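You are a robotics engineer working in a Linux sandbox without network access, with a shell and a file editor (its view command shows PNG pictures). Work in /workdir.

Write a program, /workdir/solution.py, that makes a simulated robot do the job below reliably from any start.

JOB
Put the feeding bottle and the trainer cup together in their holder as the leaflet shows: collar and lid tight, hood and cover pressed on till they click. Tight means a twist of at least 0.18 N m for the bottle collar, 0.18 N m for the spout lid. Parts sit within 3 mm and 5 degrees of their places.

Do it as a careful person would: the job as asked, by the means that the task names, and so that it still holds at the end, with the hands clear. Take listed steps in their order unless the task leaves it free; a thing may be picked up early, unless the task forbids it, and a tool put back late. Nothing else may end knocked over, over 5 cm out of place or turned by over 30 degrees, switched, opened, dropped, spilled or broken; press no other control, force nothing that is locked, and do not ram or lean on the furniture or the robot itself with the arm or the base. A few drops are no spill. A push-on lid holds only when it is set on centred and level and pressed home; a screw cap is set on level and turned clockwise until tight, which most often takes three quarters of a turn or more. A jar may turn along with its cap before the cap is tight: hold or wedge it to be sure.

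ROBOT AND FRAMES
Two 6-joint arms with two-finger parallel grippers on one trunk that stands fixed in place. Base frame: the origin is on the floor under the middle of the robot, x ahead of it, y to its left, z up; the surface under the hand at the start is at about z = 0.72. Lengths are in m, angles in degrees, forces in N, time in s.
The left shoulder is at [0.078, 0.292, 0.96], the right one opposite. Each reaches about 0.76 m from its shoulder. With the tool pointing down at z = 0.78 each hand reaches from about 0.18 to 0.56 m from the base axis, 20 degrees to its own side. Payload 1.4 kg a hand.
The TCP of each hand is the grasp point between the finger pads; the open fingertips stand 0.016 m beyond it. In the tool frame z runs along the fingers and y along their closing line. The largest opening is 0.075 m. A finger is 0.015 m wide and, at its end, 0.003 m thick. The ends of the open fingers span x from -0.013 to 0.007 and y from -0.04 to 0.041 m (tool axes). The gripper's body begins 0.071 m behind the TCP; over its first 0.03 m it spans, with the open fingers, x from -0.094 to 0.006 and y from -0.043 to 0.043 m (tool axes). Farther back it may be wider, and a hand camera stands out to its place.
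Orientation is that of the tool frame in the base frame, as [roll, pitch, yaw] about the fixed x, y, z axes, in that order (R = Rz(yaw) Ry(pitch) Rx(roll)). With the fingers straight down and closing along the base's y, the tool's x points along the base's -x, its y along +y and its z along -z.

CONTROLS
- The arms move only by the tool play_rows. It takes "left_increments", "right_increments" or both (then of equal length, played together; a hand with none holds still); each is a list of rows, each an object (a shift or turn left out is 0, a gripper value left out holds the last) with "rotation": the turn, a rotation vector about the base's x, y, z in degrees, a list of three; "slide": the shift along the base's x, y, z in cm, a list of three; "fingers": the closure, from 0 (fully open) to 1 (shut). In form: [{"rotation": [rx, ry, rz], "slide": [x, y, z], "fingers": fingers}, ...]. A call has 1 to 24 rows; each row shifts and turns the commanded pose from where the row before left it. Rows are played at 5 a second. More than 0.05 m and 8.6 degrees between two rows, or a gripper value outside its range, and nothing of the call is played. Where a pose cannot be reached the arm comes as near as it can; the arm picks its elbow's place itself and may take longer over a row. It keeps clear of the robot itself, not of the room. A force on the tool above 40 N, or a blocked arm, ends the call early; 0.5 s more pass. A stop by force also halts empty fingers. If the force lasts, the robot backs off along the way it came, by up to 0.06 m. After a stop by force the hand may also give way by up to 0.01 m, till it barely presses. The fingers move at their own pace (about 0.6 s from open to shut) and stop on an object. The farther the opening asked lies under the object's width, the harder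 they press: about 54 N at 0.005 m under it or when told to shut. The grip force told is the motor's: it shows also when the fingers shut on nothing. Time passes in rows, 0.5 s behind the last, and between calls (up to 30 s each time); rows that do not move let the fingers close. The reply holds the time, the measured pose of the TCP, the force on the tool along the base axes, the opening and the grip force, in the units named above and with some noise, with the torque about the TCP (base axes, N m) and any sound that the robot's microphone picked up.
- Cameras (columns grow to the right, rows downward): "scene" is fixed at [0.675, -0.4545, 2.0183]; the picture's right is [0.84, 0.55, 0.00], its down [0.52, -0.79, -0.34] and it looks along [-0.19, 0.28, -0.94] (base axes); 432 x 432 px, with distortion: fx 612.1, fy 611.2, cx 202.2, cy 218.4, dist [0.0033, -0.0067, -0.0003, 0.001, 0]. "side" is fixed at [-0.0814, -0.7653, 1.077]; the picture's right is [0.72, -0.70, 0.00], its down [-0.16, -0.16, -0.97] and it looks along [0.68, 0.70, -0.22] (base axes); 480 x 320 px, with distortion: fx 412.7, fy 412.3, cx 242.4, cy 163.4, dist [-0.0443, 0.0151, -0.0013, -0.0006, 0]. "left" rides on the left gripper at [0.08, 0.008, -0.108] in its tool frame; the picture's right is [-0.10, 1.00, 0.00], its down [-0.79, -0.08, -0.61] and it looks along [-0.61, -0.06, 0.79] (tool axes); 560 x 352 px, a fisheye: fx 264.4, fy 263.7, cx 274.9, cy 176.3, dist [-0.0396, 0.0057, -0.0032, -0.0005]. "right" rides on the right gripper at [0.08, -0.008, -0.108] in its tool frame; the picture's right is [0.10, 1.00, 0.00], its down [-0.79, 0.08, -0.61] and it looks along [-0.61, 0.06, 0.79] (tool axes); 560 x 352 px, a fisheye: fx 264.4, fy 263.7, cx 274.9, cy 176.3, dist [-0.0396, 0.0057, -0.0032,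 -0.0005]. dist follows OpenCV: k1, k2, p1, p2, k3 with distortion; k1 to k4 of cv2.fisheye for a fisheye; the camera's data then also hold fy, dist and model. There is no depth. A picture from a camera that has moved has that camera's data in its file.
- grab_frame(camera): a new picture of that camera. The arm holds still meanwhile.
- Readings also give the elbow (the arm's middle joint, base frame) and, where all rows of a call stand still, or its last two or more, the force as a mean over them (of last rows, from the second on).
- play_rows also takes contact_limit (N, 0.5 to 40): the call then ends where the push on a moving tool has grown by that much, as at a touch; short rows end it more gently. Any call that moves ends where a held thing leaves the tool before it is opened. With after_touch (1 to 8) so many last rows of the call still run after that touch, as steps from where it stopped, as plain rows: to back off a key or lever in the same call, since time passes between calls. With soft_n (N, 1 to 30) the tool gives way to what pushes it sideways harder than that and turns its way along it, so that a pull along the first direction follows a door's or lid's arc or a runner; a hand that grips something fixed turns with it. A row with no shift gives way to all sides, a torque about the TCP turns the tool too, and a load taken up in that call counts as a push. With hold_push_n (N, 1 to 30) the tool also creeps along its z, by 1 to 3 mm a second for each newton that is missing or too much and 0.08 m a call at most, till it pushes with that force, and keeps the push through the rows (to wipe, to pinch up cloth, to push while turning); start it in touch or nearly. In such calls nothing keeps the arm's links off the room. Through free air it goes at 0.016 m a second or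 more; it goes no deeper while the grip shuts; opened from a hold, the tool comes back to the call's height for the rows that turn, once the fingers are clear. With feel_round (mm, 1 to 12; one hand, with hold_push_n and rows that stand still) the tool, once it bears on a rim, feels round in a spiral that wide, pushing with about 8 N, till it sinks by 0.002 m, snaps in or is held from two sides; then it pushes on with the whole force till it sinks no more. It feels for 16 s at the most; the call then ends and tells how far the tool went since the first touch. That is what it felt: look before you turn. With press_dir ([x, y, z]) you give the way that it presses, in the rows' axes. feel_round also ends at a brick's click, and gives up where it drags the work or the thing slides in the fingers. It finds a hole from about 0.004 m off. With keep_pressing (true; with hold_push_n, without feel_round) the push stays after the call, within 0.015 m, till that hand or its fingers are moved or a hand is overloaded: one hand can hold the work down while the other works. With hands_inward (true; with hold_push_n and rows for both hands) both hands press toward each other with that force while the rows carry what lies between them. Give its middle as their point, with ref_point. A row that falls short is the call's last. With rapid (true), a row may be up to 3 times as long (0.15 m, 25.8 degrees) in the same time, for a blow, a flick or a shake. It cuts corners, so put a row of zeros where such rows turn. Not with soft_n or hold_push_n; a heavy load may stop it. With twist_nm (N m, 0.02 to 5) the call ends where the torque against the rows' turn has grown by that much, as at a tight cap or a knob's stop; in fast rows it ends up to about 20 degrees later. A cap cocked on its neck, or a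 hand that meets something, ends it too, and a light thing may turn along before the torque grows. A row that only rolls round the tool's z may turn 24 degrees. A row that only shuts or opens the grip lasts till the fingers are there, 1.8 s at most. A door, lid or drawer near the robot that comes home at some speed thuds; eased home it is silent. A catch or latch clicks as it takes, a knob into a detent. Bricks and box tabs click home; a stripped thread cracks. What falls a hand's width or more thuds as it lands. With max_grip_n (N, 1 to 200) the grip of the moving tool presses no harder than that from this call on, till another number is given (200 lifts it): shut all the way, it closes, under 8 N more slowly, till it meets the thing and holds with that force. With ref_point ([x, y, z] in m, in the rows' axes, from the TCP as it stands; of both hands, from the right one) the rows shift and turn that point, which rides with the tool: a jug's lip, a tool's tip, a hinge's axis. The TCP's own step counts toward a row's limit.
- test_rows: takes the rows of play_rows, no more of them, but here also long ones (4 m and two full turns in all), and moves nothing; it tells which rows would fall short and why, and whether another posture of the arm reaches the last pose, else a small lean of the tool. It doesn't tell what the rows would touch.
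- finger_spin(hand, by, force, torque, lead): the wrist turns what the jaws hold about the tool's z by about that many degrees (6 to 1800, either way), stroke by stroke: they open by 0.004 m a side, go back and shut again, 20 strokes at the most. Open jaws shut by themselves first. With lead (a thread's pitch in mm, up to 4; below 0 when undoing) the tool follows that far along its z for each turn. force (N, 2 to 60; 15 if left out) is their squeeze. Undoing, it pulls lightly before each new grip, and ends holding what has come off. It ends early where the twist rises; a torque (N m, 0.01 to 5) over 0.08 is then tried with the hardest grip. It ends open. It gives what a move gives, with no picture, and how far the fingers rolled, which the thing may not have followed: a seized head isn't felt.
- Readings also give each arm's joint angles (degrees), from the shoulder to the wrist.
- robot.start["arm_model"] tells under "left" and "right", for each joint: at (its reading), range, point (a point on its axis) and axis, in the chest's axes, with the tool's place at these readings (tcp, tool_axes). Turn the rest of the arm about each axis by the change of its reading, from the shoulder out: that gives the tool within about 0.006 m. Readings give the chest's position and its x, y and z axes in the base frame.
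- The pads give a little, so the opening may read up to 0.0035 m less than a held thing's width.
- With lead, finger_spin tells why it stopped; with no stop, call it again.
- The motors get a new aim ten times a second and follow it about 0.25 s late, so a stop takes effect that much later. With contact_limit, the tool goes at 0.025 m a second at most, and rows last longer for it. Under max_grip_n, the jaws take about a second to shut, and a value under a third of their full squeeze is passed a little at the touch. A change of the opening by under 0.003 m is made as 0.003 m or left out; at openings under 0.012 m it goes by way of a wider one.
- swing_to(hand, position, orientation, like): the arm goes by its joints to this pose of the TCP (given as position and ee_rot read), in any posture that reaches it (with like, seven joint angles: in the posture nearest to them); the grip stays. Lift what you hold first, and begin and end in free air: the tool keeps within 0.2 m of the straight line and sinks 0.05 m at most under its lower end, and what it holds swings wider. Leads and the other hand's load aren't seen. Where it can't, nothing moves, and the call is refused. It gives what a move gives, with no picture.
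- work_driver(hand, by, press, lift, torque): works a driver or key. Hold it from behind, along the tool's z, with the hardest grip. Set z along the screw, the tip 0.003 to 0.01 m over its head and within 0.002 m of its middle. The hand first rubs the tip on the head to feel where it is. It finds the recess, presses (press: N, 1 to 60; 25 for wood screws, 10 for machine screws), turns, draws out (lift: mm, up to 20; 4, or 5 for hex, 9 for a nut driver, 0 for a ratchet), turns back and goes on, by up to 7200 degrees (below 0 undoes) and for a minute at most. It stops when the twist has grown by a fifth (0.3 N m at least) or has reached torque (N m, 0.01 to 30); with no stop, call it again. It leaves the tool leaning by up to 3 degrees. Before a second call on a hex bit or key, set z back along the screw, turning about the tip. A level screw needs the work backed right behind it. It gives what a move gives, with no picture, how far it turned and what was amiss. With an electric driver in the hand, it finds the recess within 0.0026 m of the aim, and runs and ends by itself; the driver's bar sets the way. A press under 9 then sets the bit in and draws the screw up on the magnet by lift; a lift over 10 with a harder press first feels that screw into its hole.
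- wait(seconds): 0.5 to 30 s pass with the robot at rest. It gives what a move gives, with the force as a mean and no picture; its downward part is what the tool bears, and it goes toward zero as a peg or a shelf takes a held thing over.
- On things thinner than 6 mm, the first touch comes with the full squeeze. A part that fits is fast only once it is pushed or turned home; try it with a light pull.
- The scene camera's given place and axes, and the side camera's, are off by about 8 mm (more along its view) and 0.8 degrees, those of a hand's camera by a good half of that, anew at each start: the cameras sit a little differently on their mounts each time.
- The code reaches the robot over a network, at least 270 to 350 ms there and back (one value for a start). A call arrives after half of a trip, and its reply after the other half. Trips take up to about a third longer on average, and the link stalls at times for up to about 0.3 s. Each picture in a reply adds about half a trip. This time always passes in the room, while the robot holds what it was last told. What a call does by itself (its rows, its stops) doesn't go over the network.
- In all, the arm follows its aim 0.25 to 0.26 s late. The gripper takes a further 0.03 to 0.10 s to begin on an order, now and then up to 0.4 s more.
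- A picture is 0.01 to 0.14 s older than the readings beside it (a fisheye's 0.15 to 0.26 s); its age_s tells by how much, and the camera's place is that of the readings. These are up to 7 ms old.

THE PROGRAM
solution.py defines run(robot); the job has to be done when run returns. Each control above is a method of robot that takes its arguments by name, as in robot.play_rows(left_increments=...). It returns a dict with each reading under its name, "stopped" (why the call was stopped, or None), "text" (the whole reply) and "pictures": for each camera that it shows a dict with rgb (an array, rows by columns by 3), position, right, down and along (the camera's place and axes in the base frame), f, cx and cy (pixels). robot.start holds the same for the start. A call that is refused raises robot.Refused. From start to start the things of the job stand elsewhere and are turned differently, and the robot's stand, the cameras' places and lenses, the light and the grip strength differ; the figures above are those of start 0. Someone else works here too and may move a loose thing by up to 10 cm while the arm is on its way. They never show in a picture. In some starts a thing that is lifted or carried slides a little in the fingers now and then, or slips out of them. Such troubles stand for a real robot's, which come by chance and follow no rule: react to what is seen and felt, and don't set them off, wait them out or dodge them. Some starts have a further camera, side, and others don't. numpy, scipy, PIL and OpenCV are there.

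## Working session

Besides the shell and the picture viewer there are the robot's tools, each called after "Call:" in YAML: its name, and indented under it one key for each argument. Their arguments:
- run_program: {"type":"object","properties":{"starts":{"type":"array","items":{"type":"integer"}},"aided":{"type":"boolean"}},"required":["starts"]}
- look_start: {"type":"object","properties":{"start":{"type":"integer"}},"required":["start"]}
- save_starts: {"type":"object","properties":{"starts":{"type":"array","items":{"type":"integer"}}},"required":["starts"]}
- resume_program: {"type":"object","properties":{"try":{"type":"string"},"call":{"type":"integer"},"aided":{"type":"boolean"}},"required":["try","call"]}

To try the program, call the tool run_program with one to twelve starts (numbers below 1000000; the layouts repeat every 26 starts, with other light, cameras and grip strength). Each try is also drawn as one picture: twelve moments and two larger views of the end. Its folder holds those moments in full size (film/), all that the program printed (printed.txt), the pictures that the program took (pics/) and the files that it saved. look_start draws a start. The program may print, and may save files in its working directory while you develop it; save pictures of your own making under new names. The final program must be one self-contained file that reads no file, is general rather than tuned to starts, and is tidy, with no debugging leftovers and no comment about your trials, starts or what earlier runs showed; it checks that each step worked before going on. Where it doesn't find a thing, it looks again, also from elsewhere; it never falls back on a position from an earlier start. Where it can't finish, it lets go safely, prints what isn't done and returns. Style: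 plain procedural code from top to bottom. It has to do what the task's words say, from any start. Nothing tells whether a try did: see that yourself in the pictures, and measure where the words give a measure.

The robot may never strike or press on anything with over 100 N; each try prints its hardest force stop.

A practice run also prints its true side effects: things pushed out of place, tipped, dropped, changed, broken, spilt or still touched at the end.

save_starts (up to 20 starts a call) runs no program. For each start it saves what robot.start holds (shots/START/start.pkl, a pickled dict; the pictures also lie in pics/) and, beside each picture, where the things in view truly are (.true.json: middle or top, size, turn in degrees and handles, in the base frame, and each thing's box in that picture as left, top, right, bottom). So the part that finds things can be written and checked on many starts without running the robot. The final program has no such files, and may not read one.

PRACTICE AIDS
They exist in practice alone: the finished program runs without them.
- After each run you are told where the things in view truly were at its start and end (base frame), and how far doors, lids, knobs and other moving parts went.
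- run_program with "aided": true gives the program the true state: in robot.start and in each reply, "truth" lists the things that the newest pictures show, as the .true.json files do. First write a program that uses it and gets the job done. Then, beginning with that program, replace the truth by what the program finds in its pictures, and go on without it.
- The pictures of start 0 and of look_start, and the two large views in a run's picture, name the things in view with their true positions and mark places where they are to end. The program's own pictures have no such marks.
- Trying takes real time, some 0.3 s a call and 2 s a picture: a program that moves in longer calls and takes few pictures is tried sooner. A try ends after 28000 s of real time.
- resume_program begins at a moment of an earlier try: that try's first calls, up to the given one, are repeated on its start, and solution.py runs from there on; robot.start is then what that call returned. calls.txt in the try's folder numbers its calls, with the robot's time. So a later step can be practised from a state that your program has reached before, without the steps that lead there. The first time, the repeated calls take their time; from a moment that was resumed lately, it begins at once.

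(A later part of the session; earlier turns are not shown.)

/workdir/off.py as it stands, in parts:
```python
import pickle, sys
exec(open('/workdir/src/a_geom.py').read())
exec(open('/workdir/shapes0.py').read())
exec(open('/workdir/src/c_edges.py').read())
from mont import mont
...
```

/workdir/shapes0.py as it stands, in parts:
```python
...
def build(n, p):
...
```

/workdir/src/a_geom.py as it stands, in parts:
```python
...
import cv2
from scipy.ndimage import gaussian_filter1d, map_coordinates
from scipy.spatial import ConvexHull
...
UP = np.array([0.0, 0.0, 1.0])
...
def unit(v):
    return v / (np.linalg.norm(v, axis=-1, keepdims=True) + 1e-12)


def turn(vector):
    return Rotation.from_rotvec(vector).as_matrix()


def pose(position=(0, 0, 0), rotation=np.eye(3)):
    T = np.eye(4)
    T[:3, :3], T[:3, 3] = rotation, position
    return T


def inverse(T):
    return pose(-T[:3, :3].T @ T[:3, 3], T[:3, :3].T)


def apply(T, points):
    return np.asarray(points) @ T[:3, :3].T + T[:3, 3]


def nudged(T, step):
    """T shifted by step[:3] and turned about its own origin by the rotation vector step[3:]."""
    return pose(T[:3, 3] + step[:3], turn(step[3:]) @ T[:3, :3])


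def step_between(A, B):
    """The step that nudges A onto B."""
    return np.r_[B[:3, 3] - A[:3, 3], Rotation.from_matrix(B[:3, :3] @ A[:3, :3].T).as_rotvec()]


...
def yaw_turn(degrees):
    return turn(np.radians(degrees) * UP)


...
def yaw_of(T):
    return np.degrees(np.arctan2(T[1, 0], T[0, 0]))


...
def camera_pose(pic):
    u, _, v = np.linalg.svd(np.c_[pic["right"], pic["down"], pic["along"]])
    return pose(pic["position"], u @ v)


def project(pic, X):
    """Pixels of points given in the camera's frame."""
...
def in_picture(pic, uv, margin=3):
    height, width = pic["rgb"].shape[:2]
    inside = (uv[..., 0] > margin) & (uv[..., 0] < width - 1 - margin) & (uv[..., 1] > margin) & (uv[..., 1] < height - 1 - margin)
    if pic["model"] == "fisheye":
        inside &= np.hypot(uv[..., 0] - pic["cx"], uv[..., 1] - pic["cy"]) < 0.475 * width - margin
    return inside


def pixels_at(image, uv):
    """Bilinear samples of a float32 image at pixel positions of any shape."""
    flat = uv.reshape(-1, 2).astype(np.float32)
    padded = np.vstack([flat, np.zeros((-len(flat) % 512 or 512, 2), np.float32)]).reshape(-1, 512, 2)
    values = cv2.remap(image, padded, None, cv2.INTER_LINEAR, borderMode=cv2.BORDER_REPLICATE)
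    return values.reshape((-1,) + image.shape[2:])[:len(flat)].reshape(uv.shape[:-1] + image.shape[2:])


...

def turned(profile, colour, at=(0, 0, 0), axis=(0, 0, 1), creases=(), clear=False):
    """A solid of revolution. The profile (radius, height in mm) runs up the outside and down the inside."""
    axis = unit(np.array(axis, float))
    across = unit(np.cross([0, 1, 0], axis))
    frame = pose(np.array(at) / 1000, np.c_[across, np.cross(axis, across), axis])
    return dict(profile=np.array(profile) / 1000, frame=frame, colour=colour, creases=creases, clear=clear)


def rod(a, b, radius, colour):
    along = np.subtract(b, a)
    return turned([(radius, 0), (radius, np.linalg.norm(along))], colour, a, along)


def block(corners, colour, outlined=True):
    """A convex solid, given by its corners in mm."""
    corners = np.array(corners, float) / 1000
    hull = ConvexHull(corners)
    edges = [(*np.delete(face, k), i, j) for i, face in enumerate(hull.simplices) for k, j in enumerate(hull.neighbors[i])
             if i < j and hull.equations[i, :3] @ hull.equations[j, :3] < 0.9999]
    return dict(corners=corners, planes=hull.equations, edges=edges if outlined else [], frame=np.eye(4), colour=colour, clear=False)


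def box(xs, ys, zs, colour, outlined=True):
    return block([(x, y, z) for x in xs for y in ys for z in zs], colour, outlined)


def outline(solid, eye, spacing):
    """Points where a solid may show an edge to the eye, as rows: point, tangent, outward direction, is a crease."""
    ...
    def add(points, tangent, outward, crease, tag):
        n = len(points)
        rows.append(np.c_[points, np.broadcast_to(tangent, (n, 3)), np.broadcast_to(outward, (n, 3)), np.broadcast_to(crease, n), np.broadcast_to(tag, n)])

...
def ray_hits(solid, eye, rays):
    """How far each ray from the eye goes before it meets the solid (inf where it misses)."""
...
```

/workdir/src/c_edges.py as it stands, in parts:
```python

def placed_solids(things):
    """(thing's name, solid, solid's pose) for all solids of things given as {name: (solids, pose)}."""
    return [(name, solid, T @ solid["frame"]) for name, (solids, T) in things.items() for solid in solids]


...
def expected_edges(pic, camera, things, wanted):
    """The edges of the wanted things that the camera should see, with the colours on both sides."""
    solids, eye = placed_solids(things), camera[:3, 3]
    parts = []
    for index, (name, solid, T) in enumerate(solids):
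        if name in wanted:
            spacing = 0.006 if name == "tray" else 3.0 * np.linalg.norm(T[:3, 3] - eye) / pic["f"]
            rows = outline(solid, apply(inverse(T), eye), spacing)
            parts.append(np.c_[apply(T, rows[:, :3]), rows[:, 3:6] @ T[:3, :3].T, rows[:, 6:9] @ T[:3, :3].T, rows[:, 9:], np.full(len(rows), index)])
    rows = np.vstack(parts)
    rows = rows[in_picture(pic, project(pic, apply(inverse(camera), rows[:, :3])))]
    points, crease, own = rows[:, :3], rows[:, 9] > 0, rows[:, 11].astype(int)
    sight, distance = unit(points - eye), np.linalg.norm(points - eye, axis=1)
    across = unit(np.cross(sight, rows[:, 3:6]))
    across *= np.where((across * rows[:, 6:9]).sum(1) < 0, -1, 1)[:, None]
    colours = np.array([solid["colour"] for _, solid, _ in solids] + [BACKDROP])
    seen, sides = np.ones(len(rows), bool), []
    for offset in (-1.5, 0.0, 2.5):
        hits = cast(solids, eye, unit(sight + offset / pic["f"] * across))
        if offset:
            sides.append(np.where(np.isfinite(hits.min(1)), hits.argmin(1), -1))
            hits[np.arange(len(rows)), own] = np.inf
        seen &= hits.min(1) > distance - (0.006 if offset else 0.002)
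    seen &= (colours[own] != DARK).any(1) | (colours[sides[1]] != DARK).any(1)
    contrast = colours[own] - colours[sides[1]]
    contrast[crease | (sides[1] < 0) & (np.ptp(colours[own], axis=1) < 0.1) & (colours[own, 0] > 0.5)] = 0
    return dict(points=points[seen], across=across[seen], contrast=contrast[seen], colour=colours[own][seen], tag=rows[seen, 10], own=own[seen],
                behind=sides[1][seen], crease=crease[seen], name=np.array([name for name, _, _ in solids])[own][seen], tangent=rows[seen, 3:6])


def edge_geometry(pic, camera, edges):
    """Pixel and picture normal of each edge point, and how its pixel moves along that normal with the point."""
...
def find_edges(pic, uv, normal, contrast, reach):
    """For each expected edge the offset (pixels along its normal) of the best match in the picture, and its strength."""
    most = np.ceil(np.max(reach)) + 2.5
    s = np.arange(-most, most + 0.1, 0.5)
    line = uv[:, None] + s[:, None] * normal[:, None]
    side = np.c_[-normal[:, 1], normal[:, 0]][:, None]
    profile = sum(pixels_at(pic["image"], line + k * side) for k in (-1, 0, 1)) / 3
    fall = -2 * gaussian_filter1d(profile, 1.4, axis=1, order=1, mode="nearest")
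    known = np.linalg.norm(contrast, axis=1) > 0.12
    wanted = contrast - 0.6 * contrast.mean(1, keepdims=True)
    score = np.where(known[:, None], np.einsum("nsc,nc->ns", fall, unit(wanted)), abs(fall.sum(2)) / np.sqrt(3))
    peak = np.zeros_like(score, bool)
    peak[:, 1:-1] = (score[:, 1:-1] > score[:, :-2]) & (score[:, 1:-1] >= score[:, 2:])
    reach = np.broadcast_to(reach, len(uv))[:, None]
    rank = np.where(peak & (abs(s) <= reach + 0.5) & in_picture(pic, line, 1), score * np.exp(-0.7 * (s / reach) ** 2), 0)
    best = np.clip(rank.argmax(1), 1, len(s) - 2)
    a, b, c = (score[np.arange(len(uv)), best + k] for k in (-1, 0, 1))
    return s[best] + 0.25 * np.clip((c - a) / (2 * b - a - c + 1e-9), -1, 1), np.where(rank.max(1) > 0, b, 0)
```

```bash
cd /workdir
python3 - <<'EOF'
s=open('/workdir/src/a_geom.py').read()
s=s.replace("from scipy.ndimage import gaussian_filter1d, map_coordinates","from scipy.ndimage import gaussian_filter1d, maximum_filter")
s=s.replace(", creases=(), clear=False):",", creases=()):").replace(", creases=creases, clear=clear)",", creases=creases)").replace(", colour=colour, clear=False)",", colour=colour)")
open('/workdir/src/a_geom.py','w').write(s)
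EOF
cat > src/b_shapes.py <<'EOF'


# ---------------------------------------------------------------- the things of the job (mm, origin in the middle of the foot)

WHITE, GREY, DARK, BACKDROP = (1.0, 1.0, 1.0), (0.7, 0.7, 0.7), (0.33, 0.33, 0.33), (0.88, 0.88, 0.88)
GREEN, PINK, PURPLE = (0.3, 0.62, 0.17), (0.95, 0.47, 0.66), (0.66, 0.45, 0.85)
SKY, BLUE, AMBER, ORANGE = (0.36, 0.56, 0.8), (0.12, 0.38, 0.76), (0.8, 0.52, 0.17), (1.0, 0.52, 0.14)
HANDLE = [(35.4, -0.3), (49, -3.1), (55, -14.1), (53.9, -27.9), (46, -41)]

SHAPES = {
    "tray": [box((-106.5, 106.5), (-276, 276), (-5, -0.05), DARK, False),
             turned([(9, 0), (9, 34.7), (0, 34.7)], DARK, (72, 30, 0)),
             turned([(15.7, 0), (15.7, 50), (23.1, 51), (23.1, 59.4), (0, 59.4)], DARK, (40, -228, 0)),
             *[rod((s * 106.5, -268, 2.1), (s * 106.5, 268, 2.1), 4.4, DARK) for s in (-1, 1)],
             *[rod((-98, s * 276.1, 2.1), (98, s * 276.1, 2.1), 4.4, DARK) for s in (-1, 1)]],
    "holder": [box((-36.7, 36.7), (-90, 90), (3.6, 4.3), WHITE),
               turned([(31.1, 4), (31.1, 22.2), (28.4, 22.2), (28.4, 4)], WHITE, (0, 52, 0)),
               turned([(33.2, 4), (33.2, 22.2), (30.5, 22.2), (30.5, 4)], WHITE, (0, -52, 0)),
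               turned([(0, 5), (24, 5), (24, 5.1), (0, 5.1)], GREEN, (0, -52, 0))],
    "bottle": [turned([(0, 0.8), (25, 0.8), (25.9, 4.8), (25.9, 103), (22.2, 107.2), (18.2, 113.5), (18.2, 128), (15.3, 128), (15.3, 113)], GREY)],
    "vent": [turned([(0, 0), (4, 0), (4, 66.5), (13.5, 72.5), (14.6, 78.5), (17.8, 78.5), (17.8, 80.6), (8.5, 80.6), (8.5, 89.9), (0, 89.9)], BLUE)],
    "teat": [turned([(0, 1.5), (17.9, 1.5), (17.9, 2.8), (13.5, 2.8), (13.5, 13.5), (11.8, 18.2), (6.6, 25.9), (5.7, 31.9), (5.6, 38.3),
                     (4.7, 41), (0, 41)], AMBER)],
    "collar": [turned([(0, 0.3), (24.5, 0.3), (24.5, 18.4), (19.6, 18.4), (19.6, 22.7), (18, 24), (14.1, 24), (14.1, 16), (19, 16), (19, 0.3)],
                      WHITE, creases=(6,))],
    "hood": [turned([(0, 0.5), (23.8, 0.5), (23.6, 13.1), (21.6, 26.2), (19.9, 37.6), (15.9, 45), (0, 45)], SKY)],
    "cup": [turned([(0, 1.5), (27, 1.5), (27.9, 4.8), (27.9, 67.7), (25.3, 68.9), (22.2, 68.9), (22.2, 90), (19.5, 90), (19.5, 3), (0, 3)],
                   GREEN, creases=(7,))],
    "ring": [turned([(23.4, 2), (23.4, 0.3), (28.3, 0.3), (28.3, 4.6), (23.4, 4.6), (23.4, 2)], ORANGE),
             *[box((s * 27, s * 37), (-5.6, 5.6), (0.3, 4.6), ORANGE) for s in (-1, 1)],
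             *[rod((s * a[0], 0, a[1]), (s * b[0], 0, b[1]), 4.8, ORANGE) for s in (-1, 1) for a, b in zip(HANDLE, HANDLE[1:])]],
    "lid": [turned([(0, 1), (28, 1), (28, 22.2), (23.2, 22.2), (23.2, 26.5), (14.4, 30.1), (0, 30.1)], PINK, creases=(2, 4)),
            turned([(12, 30), (7.5, 49), (0, 49)], WHITE, outlined=False)],
    "cover": [turned([(0, 0.6), (27.3, 0.6), (27.3, 12.7), (24.7, 21.6), (21.5, 29.7), (18.9, 34.2), (0, 34.2)], PURPLE)],
}
PARTS = ["bottle", "vent", "teat", "collar", "hood", "cup", "ring", "lid", "cover"]
HANDS = ["left", "right"]
TABLE, TRAY_TOP = 0.72, 0.725
HOLDER_ON_TRAY = (-0.03, 0, 0)
RING_POST, RING_ON_POST, RING_ON_HANDLES = (0.04, -0.228, 0), 0.055, 0.044

# Sections through a finger, in the tool's frame: z, x of its far and near edge, y of its inner and outer face.
FINGER = [(16, 0.5, 5, 0, 2.5), (10.4, -7.6, 6.3, 0, 3.1), (-14, -29.3, 7.2, 0.7, 6.9), (-44, -56, 7.7, 2.5, 18.5), (-71, -80, 8, 0, 24)]
PALM = [box((-94, 8), (-50, 50), (-105, -68), DARK, False), box((-10, 8), (-45, 45), (-70, -50), DARK, False)]
WRIST = [box((-85, -5), (-40, 40), (-260, -100), DARK, False), box((-10, 100), (-24, 24), (-130, -90), DARK, False)]


def gripper_solids(opening):
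    solids = []
    for side in (-1, 1):
        sections = [[(x, side * (500 * opening + y), z) for x in (far, near) for y in (inner, outer)] for z, far, near, inner, outer in FINGER]
        solids += [block(sections[0] + sections[1] + sections[2][:2] + sections[2][2:], DARK), block(sections[2] + sections[3], DARK),
                   block(sections[3] + sections[4], DARK, False)]
    return solids + PALM


def surface_points(solids):
    points = []
    for solid in solids:
        if "corners" in solid:
            points.append(solid["corners"])
            continue
        for a, b in zip(solid["profile"], solid["profile"][1:]):
            for r, z in np.linspace(a, b, int(np.linalg.norm(b - a) / 0.008) + 2):
                angles = np.linspace(0, 2 * np.pi, int(r * 900) + 1, endpoint=False)
                points.append(apply(solid["frame"], np.c_[r * np.cos(angles), r * np.sin(angles), z + 0 * angles]))
    return np.vstack(points)


SURFACE = {name: surface_points(solids) for name, solids in SHAPES.items()}
EOF
python3 - <<'EOF'
s=open('/workdir/src/a_geom.py').read()
s=s.replace("axis=(0, 0, 1), creases=()):","axis=(0, 0, 1), creases=(), outlined=True):").replace("creases=creases)","creases=creases, outlined=outlined)")
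s=s.replace("edges=edges if outlined else [], frame=np.eye(4), colour=colour)","edges=edges, frame=np.eye(4), colour=colour, outlined=outlined)")
open('/workdir/src/a_geom.py','w').write(s)
s=open('/workdir/src/b_shapes.py').read()
s=s.replace("sections[2][:2] + sections[2][2:]","sections[2]")
open('/workdir/src/b_shapes.py','w').write(s)
s=open('/workdir/src/c_edges.py').read()
s=s.replace("        if name in wanted:","        if name in wanted and solid[\"outlined\"]:").replace("    parts = []\n","    parts = [np.zeros((0, 12))]\n")
s=s.replace('''\n\ndef placed_solids''','''\n\n# ---------------------------------------------------------------- edges in pictures

def prepare(pic):
    """Adds copies of the picture with its colour cast and exposure taken out: one for colours, one for edges."""
    rgb = pic["rgb"].astype(np.float32)
    sample = rgb[::4, ::4].reshape(-1, 3)
    sample = sample[sample.mean(1) > 25]
    cast_colour = np.median(sample / sample.mean(1, keepdims=True), axis=0)
    pic["colours"] = (rgb / cast_colour * 0.88 / np.percentile(sample.mean(1), 85)).astype(np.float32)
    pic["image"] = pic["colours"] ** 1.7
    return pic


def placed_solids''')
s=s.replace('''    a, b, c = (score[np.arange(len(uv)), best + k] for k in (-1, 0, 1))
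    return s[best] + 0.25 * np.clip((c - a) / (2 * b - a - c + 1e-9), -1, 1), np.where(rank.max(1) > 0, b, 0)''','''    a, b, c = (score[np.arange(len(uv)), best + k] for k in (-1, 0, 1))
    strength = b / np.sqrt(profile[np.arange(len(uv)), best].mean(1) + 0.05)
    return s[best] + 0.25 * np.clip((c - a) / (2 * b - a - c + 1e-9), -1, 1), np.where(rank.max(1, initial=0) > 0, strength, 0)''')
open('/workdir/src/c_edges.py','w').write(s)
EOF
cat > src/d_belief.py <<'EOF'


# ---------------------------------------------------------------- the arms' kinematics

JOINTS = [0, 1, 3, 4, 5, 6]
DOWN = np.diag([-1.0, 1.0, -1.0])
ARMS = {}


def read_arm(start, hand):
    model, axes, chest = start["arm_model"][hand], np.array(start["chest axes"]).T, np.array(start["chest position"])
    u, _, v = np.linalg.svd(axes @ np.array(model["tool_axes"]).T)
    directions = unit(np.array(model["axis"])[JOINTS] @ axes.T)
    ARMS[hand] = dict(at=np.radians(model["at"])[JOINTS], range=np.radians(model["range"])[JOINTS], axes=directions,
                      skews=np.cross(np.eye(3), directions[:, None]), points=np.array(model["point"])[JOINTS] @ axes.T + chest,
                      tool=pose(axes @ model["tcp"] + chest, u @ v))


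def forward(hand, angles):
    """The tool's pose, its Jacobian and the joints' places."""
    arm, T, points, axes = ARMS[hand], np.eye(4), [], []
    for point, axis, K, a in zip(arm["points"], arm["axes"], arm["skews"], angles - arm["at"]):
        points.append(T[:3, :3] @ point + T[:3, 3])
        axes.append(T[:3, :3] @ axis)
        R = np.eye(3) + np.sin(a) * K + (1 - np.cos(a)) * K @ K
        T = T @ pose(point - R @ point, R)
    T, points, axes = T @ arm["tool"], np.array(points), np.array(axes)
    return T, np.vstack([np.cross(axes, T[:3, 3] - points).T, axes.T]), points


def joints_for(hand, target, margin=7):
    """Joint angles that reach the target and stay this many degrees inside their limits, or None."""
    low, high = ARMS[hand]["range"].T + np.radians([[margin], [-margin]])
    low[2] = max(low[2], np.radians(20 + margin))
    angles, weights = np.radians([10, 35, 85, 35, 90, 0]), np.array([1, 1, 1, 0.2, 0.2, 0.2])
    for _ in range(14):
        T, J, _ = forward(hand, angles)
        miss, J = weights * step_between(T, target), weights[:, None] * J
        if np.linalg.norm(miss) < 5e-4:
            return angles
        change = np.linalg.solve(J.T @ J + 1e-4 * np.eye(6), J.T @ miss)
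        angles = np.clip(angles + change * min(1, 0.6 / abs(change).max()), low, high)
    return None


# ---------------------------------------------------------------- what the program believes
# One Kalman filter holds each thing's pose, each camera's mount, and how far each hand truly is from its reading:
# the arm's "bend" (joint offsets, sag, a shift of the stand) and its "slack", which changes as it moves.

NOW = {}        # the robot and its latest readings
MEAN = {}       # poses (of a held thing and of a hand's camera: in the tool's frame) and the arms' error vectors
SLOT = {}       # where each entry of MEAN stands in the covariance
CARRIER = {}    # the hand that a part or a camera moves with
KNOWN = set()   # the things whose place is known
COV = np.zeros((160, 160))
SLACK = np.r_[[0.0008] * 3, np.radians([0.2] * 3)]


def spread(level, upward, lean, yaw):
    """Standard deviations of a pose from mm and degrees."""
    return np.r_[np.array([level, level, upward]) / 1000, np.radians([lean, lean, yaw])]


def believe(name, value, sigmas):
    if name not in SLOT:
        first = max((s.stop for s in SLOT.values()), default=0)
        SLOT[name] = slice(first, first + len(sigmas))
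    MEAN[name] = value
    COV[SLOT[name], :] = COV[:, SLOT[name]] = 0
    doubt(name, sigmas)


def doubt(name, sigmas):
    COV[SLOT[name], SLOT[name]] += np.diag(np.square(sigmas))


def shift_belief(origin, change):
    for name, value in origin.items():
        MEAN[name] = nudged(value, change[SLOT[name]]) if value.ndim == 2 else value + change[SLOT[name]]


def note(reply):
    """Takes in new readings."""
    NOW["reply"] = reply
    for hand in HANDS:
        read = pose(reply[hand + "_position"], Rotation.from_euler("xyz", reply[hand + "_ee_rot"], degrees=True).as_matrix())
        _, J, points = forward(hand, np.radians(reply[hand + "_joint angles"])[JOINTS])
        masses = np.array([(points[1] + points[2]) / 2, (points[2] + points[3]) / 2, points[3], points[4], points[5]])
        weight_torque = [J[3:, j] @ np.cross(np.array([14, 10, 4, 4, 7])[j - 1:] @ (masses[j - 1:] - points[j]), -UP) for j in (1, 2, 3)]
        if hand in NOW:
            moved = step_between(NOW[hand]["read"], read)
            keep = np.exp(-np.linalg.norm(moved[:3]) / 0.06 - np.linalg.norm(moved[3:]) / 0.5)
            slack = SLOT[hand + " slack"]
            MEAN[hand + " slack"] = keep * MEAN[hand + " slack"]
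            COV[slack, :] *= keep
            COV[:, slack] *= keep
            doubt(hand + " slack", SLACK * np.sqrt(1 - keep ** 2))
        NOW[hand] = dict(read=read, bend=np.c_[J, J[:, 1:4] * weight_torque, np.eye(6)], opening=reply[hand + "_opening"])
    return reply


def hand_pose(hand):
    """Where the tool truly is."""
    return nudged(NOW[hand]["read"], NOW[hand]["bend"] @ MEAN[hand + " bend"] + MEAN[hand + " slack"])


def pose_of(name):
    if name in HANDS:
        return hand_pose(name)
    return hand_pose(CARRIER[name]) @ MEAN[name] if name in CARRIER else MEAN[name]


def pose_slope(name):
    """How the pose of a thing, hand or camera changes with the filter's state (6 rows)."""
    slope = np.zeros((6, len(COV)))
    hand = name if name in HANDS else CARRIER.get(name)
    if hand:
        slope[:, SLOT[hand + " bend"]], slope[:, SLOT[hand + " slack"]] = NOW[hand]["bend"], np.eye(6)
        slope[:3] += np.cross(slope[3:].T, pose_of(name)[:3, 3] - hand_pose(hand)[:3, 3]).T
    if name not in HANDS:
        slope[:, SLOT[name]] = np.kron(np.eye(2), hand_pose(hand)[:3, :3] if hand else np.eye(3))
    return slope


def start_belief(robot):
    for table in (NOW, MEAN, SLOT, CARRIER, KNOWN):
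        table.clear()
    start = robot.start
    NOW["robot"] = robot
    for hand in HANDS:
        read_arm(start, hand)
        believe(hand + " bend", np.zeros(15), np.r_[np.radians([0.7, 1.5, 1.5, 2.5, 2.5, 2.5, 0.15, 0.2, 0.7]), spread(3, 3, 0.4, 0.4)])
        believe(hand + " slack", np.zeros(6), SLACK)
    note(start)
    for hand in HANDS:
        CARRIER[hand + " camera"] = hand
        believe(hand + " camera", inverse(NOW[hand]["read"]) @ camera_pose(start["pictures"][hand]), spread(4, 4, 0.35, 0.35))
    believe("scene camera", camera_pose(start["pictures"]["scene"]), spread(8, 12, 0.7, 0.7))
    for name in SHAPES:
        believe(name, np.eye(4), np.zeros(6))


def scene_things():
    things = {name: (SHAPES[name], pose_of(name)) for name in SHAPES if name in KNOWN}
    for hand in HANDS:
        things[hand] = (gripper_solids(NOW[hand]["opening"]), hand_pose(hand))
    return things


def take_picture(camera):
    return prepare(dict(NOW["robot"].grab_frame(camera=camera)["pictures"][camera], name=camera))


def match(pic, wanted, first=0.0, widest=22):
    """Moves the belief till the wanted things' outlines lie on the picture's edges.
    Returns the information gained, and for each thing the share of its edge points that were found and their number."""
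    origin, camera, change = dict(MEAN), pic["name"] + " camera", np.zeros(len(COV)) + first
    shift_belief(origin, change)
    reach, information, shares = {}, np.zeros_like(COV), {}
    for _ in range(9):
        eye = pose_of(camera)
        edges = expected_edges(pic, eye, scene_things(), wanted)
        if len(edges["points"]) < 10:
            break
        uv, normal, slope = edge_geometry(pic, eye, edges)
        J = -np.c_[slope, np.cross(edges["points"] - eye[:3, 3], slope)] @ pose_slope(camera)
        groups = {name: edges["name"] == name for name in wanted if (edges["name"] == name).any()}
        width, weight = np.zeros(len(uv)), np.zeros(len(uv))
        for name, rows in groups.items():
            J[rows] += np.c_[slope[rows], np.cross(edges["points"][rows] - pose_of(name)[:3, 3], slope[rows])] @ pose_slope(name)
            unsure = np.sqrt(((J[rows] @ COV) * J[rows]).sum(1).max())
            reach[name] = max(2, 0.6 * reach[name]) if name in reach else np.clip(2.5 * unsure + 1.5, 3.3, widest)
            width[rows], weight[rows] = reach[name], 1 / max(2, rows.sum() / 25)
        offset, strength = find_edges(pic, uv, normal, edges["contrast"], width)
        sure = np.where(np.linalg.norm(edges["contrast"], axis=1) > 0.12, 1, 0.35)
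        weight *= sure * np.clip((strength - 0.015) / 0.05, 0, 1) / (width / 5) ** 2
        offset, left = offset + J @ change, offset
        for scale in (0.8, 0.4, 0.25):
            robust = weight / (1 + (left / (scale * width)) ** 2)
            information = J.T @ (robust[:, None] * J)
            change = COV @ np.linalg.solve(np.eye(len(COV)) + information @ COV, J.T @ (robust * offset))
            left = offset - J @ change
        shift_belief(origin, change)
        found = (abs(left) < 0.9) & (strength > 0.03)
        shares = {name: (np.average(found[rows], weights=sure[rows]), rows.sum()) for name, rows in groups.items()}
        if width.max() <= 2:
            break
    return information, shares


def fit(pic, first=0.0, widest=22):
    """Updates the belief from a picture. Returns the things that it confirms and those that it contradicts."""
    origin = dict(MEAN)
    wanted = [name for name in SHAPES if name in KNOWN] + [hand for hand in HANDS if hand == pic["name"]]
    missed = set()
    for _ in range(3):
        information, shares = match(pic, wanted, first, widest)
        poor = {name for name, (share, _) in shares.items() if share < 0.4}
        missed |= {name for name in poor if shares[name][1] >= 30}
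        if not poor:
            COV[:] = COV @ np.linalg.inv(np.eye(len(COV)) + information @ COV)
            COV[:] = (COV + COV.T) / 2
            return {name for name, (share, count) in shares.items() if share > 0.5 and count >= 20}, missed
        MEAN.update(origin)
        wanted = [name for name in wanted if name not in poor]
    return set(), missed


def look(camera):
    for name in KNOWN:
        doubt(name, spread(0.8, 0.8, 1, 1) if name in CARRIER else spread(0.15 if name in PARTS else 0.02, 0.02, 0.01, 0.01))
    return fit(take_picture(camera))


# ---------------------------------------------------------------- finding things

def likeness(colours, colour):
    """How much each pixel looks like a thing of this colour, from 0 to 1."""
    light = colours.mean(-1)
    chroma = (colours - light[..., None]) / (light[..., None] + 0.08)
    saturation = np.linalg.norm(chroma, axis=-1)
    own = (np.array(colour) - np.mean(colour)) / (np.mean(colour) + 0.08)
    if np.ptp(colour) < 0.1:
        return np.clip((0.25 - saturation) / 0.1, 0, 1) * np.clip((light - 0.35) / 0.15, 0, 1)
    hue = np.clip((chroma @ unit(own) / (saturation + 1e-6) - 0.88) / 0.08, 0, 1)
    return (hue * np.clip(saturation / np.linalg.norm(own) * 3 - 0.75, 0, 1)).astype(np.float32)


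def register(pic):
    """A rough search for tray and holder in a picture. Returns the change of the state that puts them there, and its score."""
    rim = np.array([(s * 0.11, y, 0, s, 0, 0) for s in (-1, 1) for y in np.linspace(-0.27, 0.27, 14)]
                   + [(x, s * 0.28, 0, 0, s, 0) for s in (-1, 1) for x in np.linspace(-0.1, 0.1, 8)])
    plate = np.array([(s * 0.037, y, 0.004, s, 0, 0) for s in (-1, 1) for y in np.linspace(-0.08, 0.08, 7)]
                     + [(x, s * 0.09, 0.004, 0, s, 0) for s in (-1, 1) for x in (-0.025, 0, 0.025)]) + np.r_[HOLDER_ON_TRAY, 0, 0, 0]
    borders = np.r_[rim, plate * [1, 1, 1, -1, -1, -1]]
    points = np.r_[borders[:, :3] + 0.012 * borders[:, 3:], borders[:, :3] - 0.012 * borders[:, 3:], [np.add(HOLDER_ON_TRAY, (0, -0.052, 0.01))]]
    features = cv2.GaussianBlur(np.dstack([np.minimum(pic["colours"].min(2), 0.8), likeness(pic["colours"], GREEN)]), (0, 0), 2.5)
    camera, tray = pose_of(pic["name"] + " camera"), pose_of("tray")
    seen_from, tray_slope = pose_slope(pic["name"] + " camera"), pose_slope("tray")
    slope = tray_slope - seen_from
    slope[:3] -= np.cross(seen_from[3:].T, tray[:3, 3] - camera[:3, 3]).T
    prior = slope @ COV @ slope.T + 1e-12 * np.eye(6)
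    random = np.random.default_rng(0)
    steps = random.multivariate_normal(np.zeros(6), 1.5 * prior, 12000)
    for keep in (60, 40, 30, 20, 1):
        placed = np.einsum("sij,nj->sni", turn(steps[:, 3:]) @ tray[:3, :3], points) + tray[:3, 3] + steps[:, None, :3]
        uv = project(pic, apply(inverse(camera), placed))
        values = pixels_at(features, uv) * in_picture(pic, uv)[..., None]
        n = len(borders)
        both = in_picture(pic, uv[:, :n]) & in_picture(pic, uv[:, n:-1])
        contrast = np.clip((values[:, :n, 0] - values[:, n:-1, 0]) / 0.3, -0.5, 1) * both
        score = 0.5 * contrast[:, :len(rim)].mean(1) + 0.35 * contrast[:, len(rim):].mean(1) + 0.15 * values[:, -1, 1]
        best = steps[np.argsort(-score)[:keep]]
        jitter = random.multivariate_normal(np.zeros(6), prior, 2000) * random.uniform(0.02, 0.35, (2000, 1))
        steps = np.r_[best, best[random.integers(keep, size=2000)] + jitter]
    return COV @ slope.T @ np.linalg.solve(prior, best[0]), score.max()


def rest_height(name, xy):
    """The height of a part's origin where it stands at these places."""
    local = apply(inverse(pose_of("tray")), np.c_[xy, np.zeros(len(xy))])[:, :2]
    ground = np.where((abs(local) < (0.11, 0.28)).all(1), TRAY_TOP, TABLE)
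    if name == "ring":
        return np.where(np.linalg.norm(local - RING_POST[:2], axis=1) < 0.012, TRAY_TOP + RING_ON_POST, ground + RING_ON_HANDLES)
    return ground


def likely_places(pic, name, count=4):
    """Places on a grid round the tray where an upright part's outline and colour suit the picture best."""
    camera, solid = pose_of(pic["name"] + " camera"), SHAPES[name][0]
    xs, ys = np.arange(-0.25, 0.2, 0.004), np.arange(-0.42, 0.42, 0.004)
    places = apply(pose_of("tray"), np.stack(np.meshgrid(xs, ys, [0], indexing="ij"), -1).reshape(-1, 3))
    places[:, 2] = rest_height(name, places[:, :2])
    to_eye = camera[:3, 3] - places
    distance, score = np.hypot(to_eye[:, 0], to_eye[:, 1]), np.zeros(len(places))
    neutral = np.ptp(solid["colour"]) < 0.1
    features = np.dstack([likeness(pic["colours"], solid["colour"]), pic["colours"].mean(2)])
    visible = in_picture(pic, project(pic, apply(inverse(camera), places + 0.02 * UP)))
    for band in np.unique(np.round(distance[visible] / 0.05)):
        cells = np.flatnonzero(visible & (np.round(distance / 0.05) == band))
        eye = np.array([distance[cells].mean(), 0, to_eye[cells, 2].mean()])
        rows = outline(solid, eye, 0.004)
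        across = unit(np.cross(rows[:, :3] - eye, rows[:, 3:6]))
        across *= np.sign((across * rows[:, 6:9]).sum(1))[:, None] * (0.0015 if name == "ring" else 0.0028)
        rim = ~np.isfinite(ray_hits(solid, eye, unit(rows[:, :3] + across - eye)))
        chosen = np.flatnonzero(rim)[np.linspace(0, rim.sum() - 1, 30).astype(int)]
        points = np.r_[rows[chosen, :3] - across[chosen], rows[chosen, :3] + across[chosen]]
        bearings = turn(np.arctan2(to_eye[cells, 1], to_eye[cells, 0])[:, None] * UP)
        uv = project(pic, apply(inverse(camera), points @ bearings.transpose(0, 2, 1) + places[cells, None]))
        inside, outside = np.split(pixels_at(features, uv), 2, axis=1)
        drop = inside - outside
        evidence = inside[..., 0] * np.clip(abs(drop[..., 1]) / 0.12, 0, 1) if neutral else drop[..., 0]
        score[cells] = (evidence * in_picture(pic, uv[:, :30])).mean(1)
    peaks = np.flatnonzero((score == maximum_filter(score.reshape(len(xs), -1), 7).ravel()) & (score > 0.25))
    return places[peaks[np.argsort(-score[peaks])[:count]]]


def handle_yaw(pic, place):
    """The direction in which the ring's handles show."""
    yaws = np.arange(-90, 90, 3)
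    points = [(s * x / 1000, 0, z / 1000) for x, z in [(31, 3)] + HANDLE for s in (-1, 1)]
    uv = project(pic, apply(inverse(pose_of(pic["name"] + " camera")), np.array([apply(pose(place, yaw_turn(a)), points) for a in yaws])))
    return yaws[gaussian_filter1d(pixels_at(likeness(pic["colours"], ORANGE), uv).mean(1), 1, mode="wrap").argmax()]


def search(pic, name):
    """Looks for a part anywhere in a picture whose camera is placed. True if it is found."""
    KNOWN.discard(name)
    sigmas = spread(3, 2, 3, 4) if name == "ring" else spread(3, 1, 0.5, 0)
    trials = []
    for place in likely_places(pic, name):
        if any(np.linalg.norm(pose_of(other)[:2, 3] - place[:2]) < 0.035 for other in KNOWN & set(PARTS) if other not in CARRIER):
            continue
        believe(name, pose(place, yaw_turn(handle_yaw(pic, place) if name == "ring" else 0)), sigmas)
        origin = dict(MEAN)
        KNOWN.add(name)
        share, count = match(pic, [name])[1].get(name, (0, 0))
        KNOWN.discard(name)
        trials.append((share * min(1, count / 30), MEAN[name]))
        MEAN.update(origin)
    share, found = max(trials, key=lambda trial: trial[0], default=(0, None))
    if share > 0.55:
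        believe(name, found, sigmas)
        KNOWN.add(name)
    return name in KNOWN


def find_tray(pic):
    """Places the camera of this picture by the tray and its holder. True if they are found."""
    if "tray" not in KNOWN:
        believe("tray", pose((0.48, 0, TRAY_TOP)), spread(90, 0, 0, 15))
    origin, before, known = dict(MEAN), COV.copy(), set(KNOWN)
    first, score = register(pic)
    if "tray" not in KNOWN:
        shift_belief(origin, first)
        believe("tray", MEAN["tray"], spread(20, 0, 0, 3))
        believe("holder", MEAN["tray"] @ pose(HOLDER_ON_TRAY), spread(20, 0, 0, 3))
        KNOWN.update(("tray", "holder"))
        first = 0.0
    if score > 0.35 and {"tray", "holder"} <= fit(pic, first, 12)[0]:
        return True
    MEAN.update(origin)
    COV[:] = before
    KNOWN.intersection_update(known)
    return False
EOF
cat > t_find.py <<'EOF'
import pickle, sys, json, time, glob
for f in sorted(glob.glob('/workdir/src/[a-d]_*.py')): exec(compile(open(f).read(),f,'exec'))
np.set_printoptions(suppress=True, linewidth=200, precision=2)
NAMES=dict(bottle='feeding bottle',vent='vent tube',teat='bottle teat',collar='bottle collar',hood='bottle hood',cup='trainer cup',ring='handle ring',lid='spout lid',cover='spout cover',holder='twin holder')
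class R: pass
def load(s):
    r=R(); r.start=pickle.load(open(f'/workdir/shots/{s}/start.pkl','rb')); th={}
    for c in ['scene','left','right','side']:
        try:
            for t in json.load(open(f'/workdir/shots/{s}/pics/000_{c}.true.json'))['things']: th[t['name']]=t
        except FileNotFoundError: pass
    return r,th
if __name__=='__main__':
  for s in range(int(sys.argv[1]),int(sys.argv[2])):
    r,th=load(s); t=time.time(); start_belief(r); out=[]
    H=np.array(th['feeding bottle']['centre'][:2])-[.082,.148]
    for c in ('scene','left','right'):
        pic=prepare(dict(r.start['pictures'][c],name=c))
        ok=find_tray(pic); o=f'{c}:{int(ok)}'
        if ok and c!='scene':
            for n in PARTS:
                if n not in KNOWN: search(pic,n)
            fit(pic)
        out.append(o)
    e0=MEAN['holder'][:2,3]-H
    er={n:np.linalg.norm((inverse(MEAN['holder'])@MEAN[n])[:2,3]-(th[NAMES[n]]['centre'][:2]-H))*1e3 for n in PARTS if n in KNOWN}
    print(s,*out,(e0*1e3).round(0),round(yaw_of(MEAN['holder']),1),'miss',[n for n in PARTS if n not in KNOWN],'big',{n:round(v,1) for n,v in er.items() if v>2},round(time.time()-t))
EOF
python3 t_find.py 0 13 > tmp/o1.txt 2>&1 & python3 t_find.py 13 26 > tmp/o2.txt 2>&1; wait; cat tmp/o1.txt tmp/o2.txt | sed 's/np.float64//g'
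```

```text
0 scene:1 left:1 right:1 [6. 2.] 0.6 miss [] big {} 14
1 scene:1 left:1 right:1 [11. -5.] 0.1 miss ['hood', 'cover'] big {'ring': (2.9)} 15
2 scene:1 left:1 right:1 [-12. -10.] 0.6 miss ['bottle', 'hood'] big {'vent': (3.8), 'collar': (267.6), 'ring': (15.6), 'cover': (5.3)} 11
3 scene:1 left:1 right:1 [-15.   8.] 0.1 miss ['ring'] big {'collar': (297.3)} 15
4 scene:1 left:1 right:1 [-6.  5.] -0.1 miss ['cover'] big {'bottle': (182.7), 'vent': (3.6), 'collar': (162.6)} 10
5 scene:1 left:1 right:1 [  1. -11.] -0.5 miss ['vent', 'hood'] big {} 12
6 scene:1 left:1 right:1 [2. 0.] 0.3 miss ['hood', 'ring'] big {'bottle': (186.0), 'collar': (287.9), 'cover': (4.1)} 12
7 scene:1 left:1 right:1 [ -1. -12.] 0.4 miss [] big {'vent': (3.0), 'cover': (2.9)} 9
8 scene:1 left:0 right:1 [-8. -3.] 0.8 miss ['bottle', 'teat', 'collar', 'hood'] big {'vent': (3.1), 'ring': (3.5), 'cover': (4.1)} 10
9 scene:1 left:0 right:1 [ -4. -10.] -0.8 miss ['bottle', 'vent'] big {} 11
10 scene:1 left:1 right:1 [-9. -0.] 1.1 miss ['hood', 'cover'] big {'bottle': (306.8), 'collar': (164.2)} 11
11 scene:1 left:0 right:0 [  8. -72.] -0.9 miss ['bottle', 'vent', 'teat', 'collar', 'hood', 'cup', 'ring', 'lid', 'cover'] big {} 3
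12 scene:1 left:1 right:1 [ 2. -4.] -0.1 miss ['vent'] big {'ring': (2.5), 'cover': (12.3)} 9
13 scene:1 left:0 right:1 [-28. -10.] 1.5 miss ['bottle', 'teat', 'collar', 'hood'] big {'vent': (2.3), 'cover': (3.4)} 9
14 scene:1 left:1 right:1 [-8. -1.] -0.4 miss ['ring', 'cover'] big {'collar': (296.8)} 10
15 scene:1 left:1 right:1 [-13.  -1.] -0.5 miss ['hood', 'ring', 'cover'] big {'collar': (159.9), 'cup': (7.3)} 12
16 scene:1 left:1 right:1 [-4.  2.] 0.1 miss [] big {'ring': (6.0), 'lid': (2.7), 'cover': (5.2)} 13
17 scene:1 left:0 right:1 [19. -7.] -0.6 miss ['hood', 'ring'] big {'bottle': (3.4), 'teat': (2.3), 'collar': (3.3), 'cover': (3.0)} 9
18 scene:1 left:0 right:1 [-3. -6.] -0.4 miss ['bottle', 'hood', 'ring'] big {'teat': (3.3), 'collar': (3.0), 'cover': (2.2)} 9
19 scene:1 left:1 right:1 [-11.  -8.] 0.1 miss ['hood'] big {'collar': (163.1), 'cover': (3.5)} 15
20 scene:1 left:0 right:1 [  6. -14.] -0.4 miss ['bottle', 'teat', 'hood', 'ring'] big {'cover': (2.2)} 7
21 scene:1 left:1 right:1 [-2. -4.] -0.2 miss ['hood'] big {'cover': (3.7)} 13
22 scene:1 left:1 right:1 [ 0. -1.] -0.1 miss ['hood', 'cover'] big {'vent': (3.1)} 13
23 scene:1 left:1 right:1 [-13.  -3.] -0.4 miss ['hood', 'ring', 'cover'] big {'bottle': (193.3)} 8
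24 scene:1 left:0 right:1 [ -6. -15.] -0.6 miss ['bottle', 'teat', 'hood'] big {'vent': (3.0), 'collar': (264.7), 'ring': (2.7), 'lid': (2.5), 'cover': (4.8)} 12
25 scene:1 left:1 right:1 [-6. -1.] 0.6 miss [] big {'cover': (6.0)} 8
```

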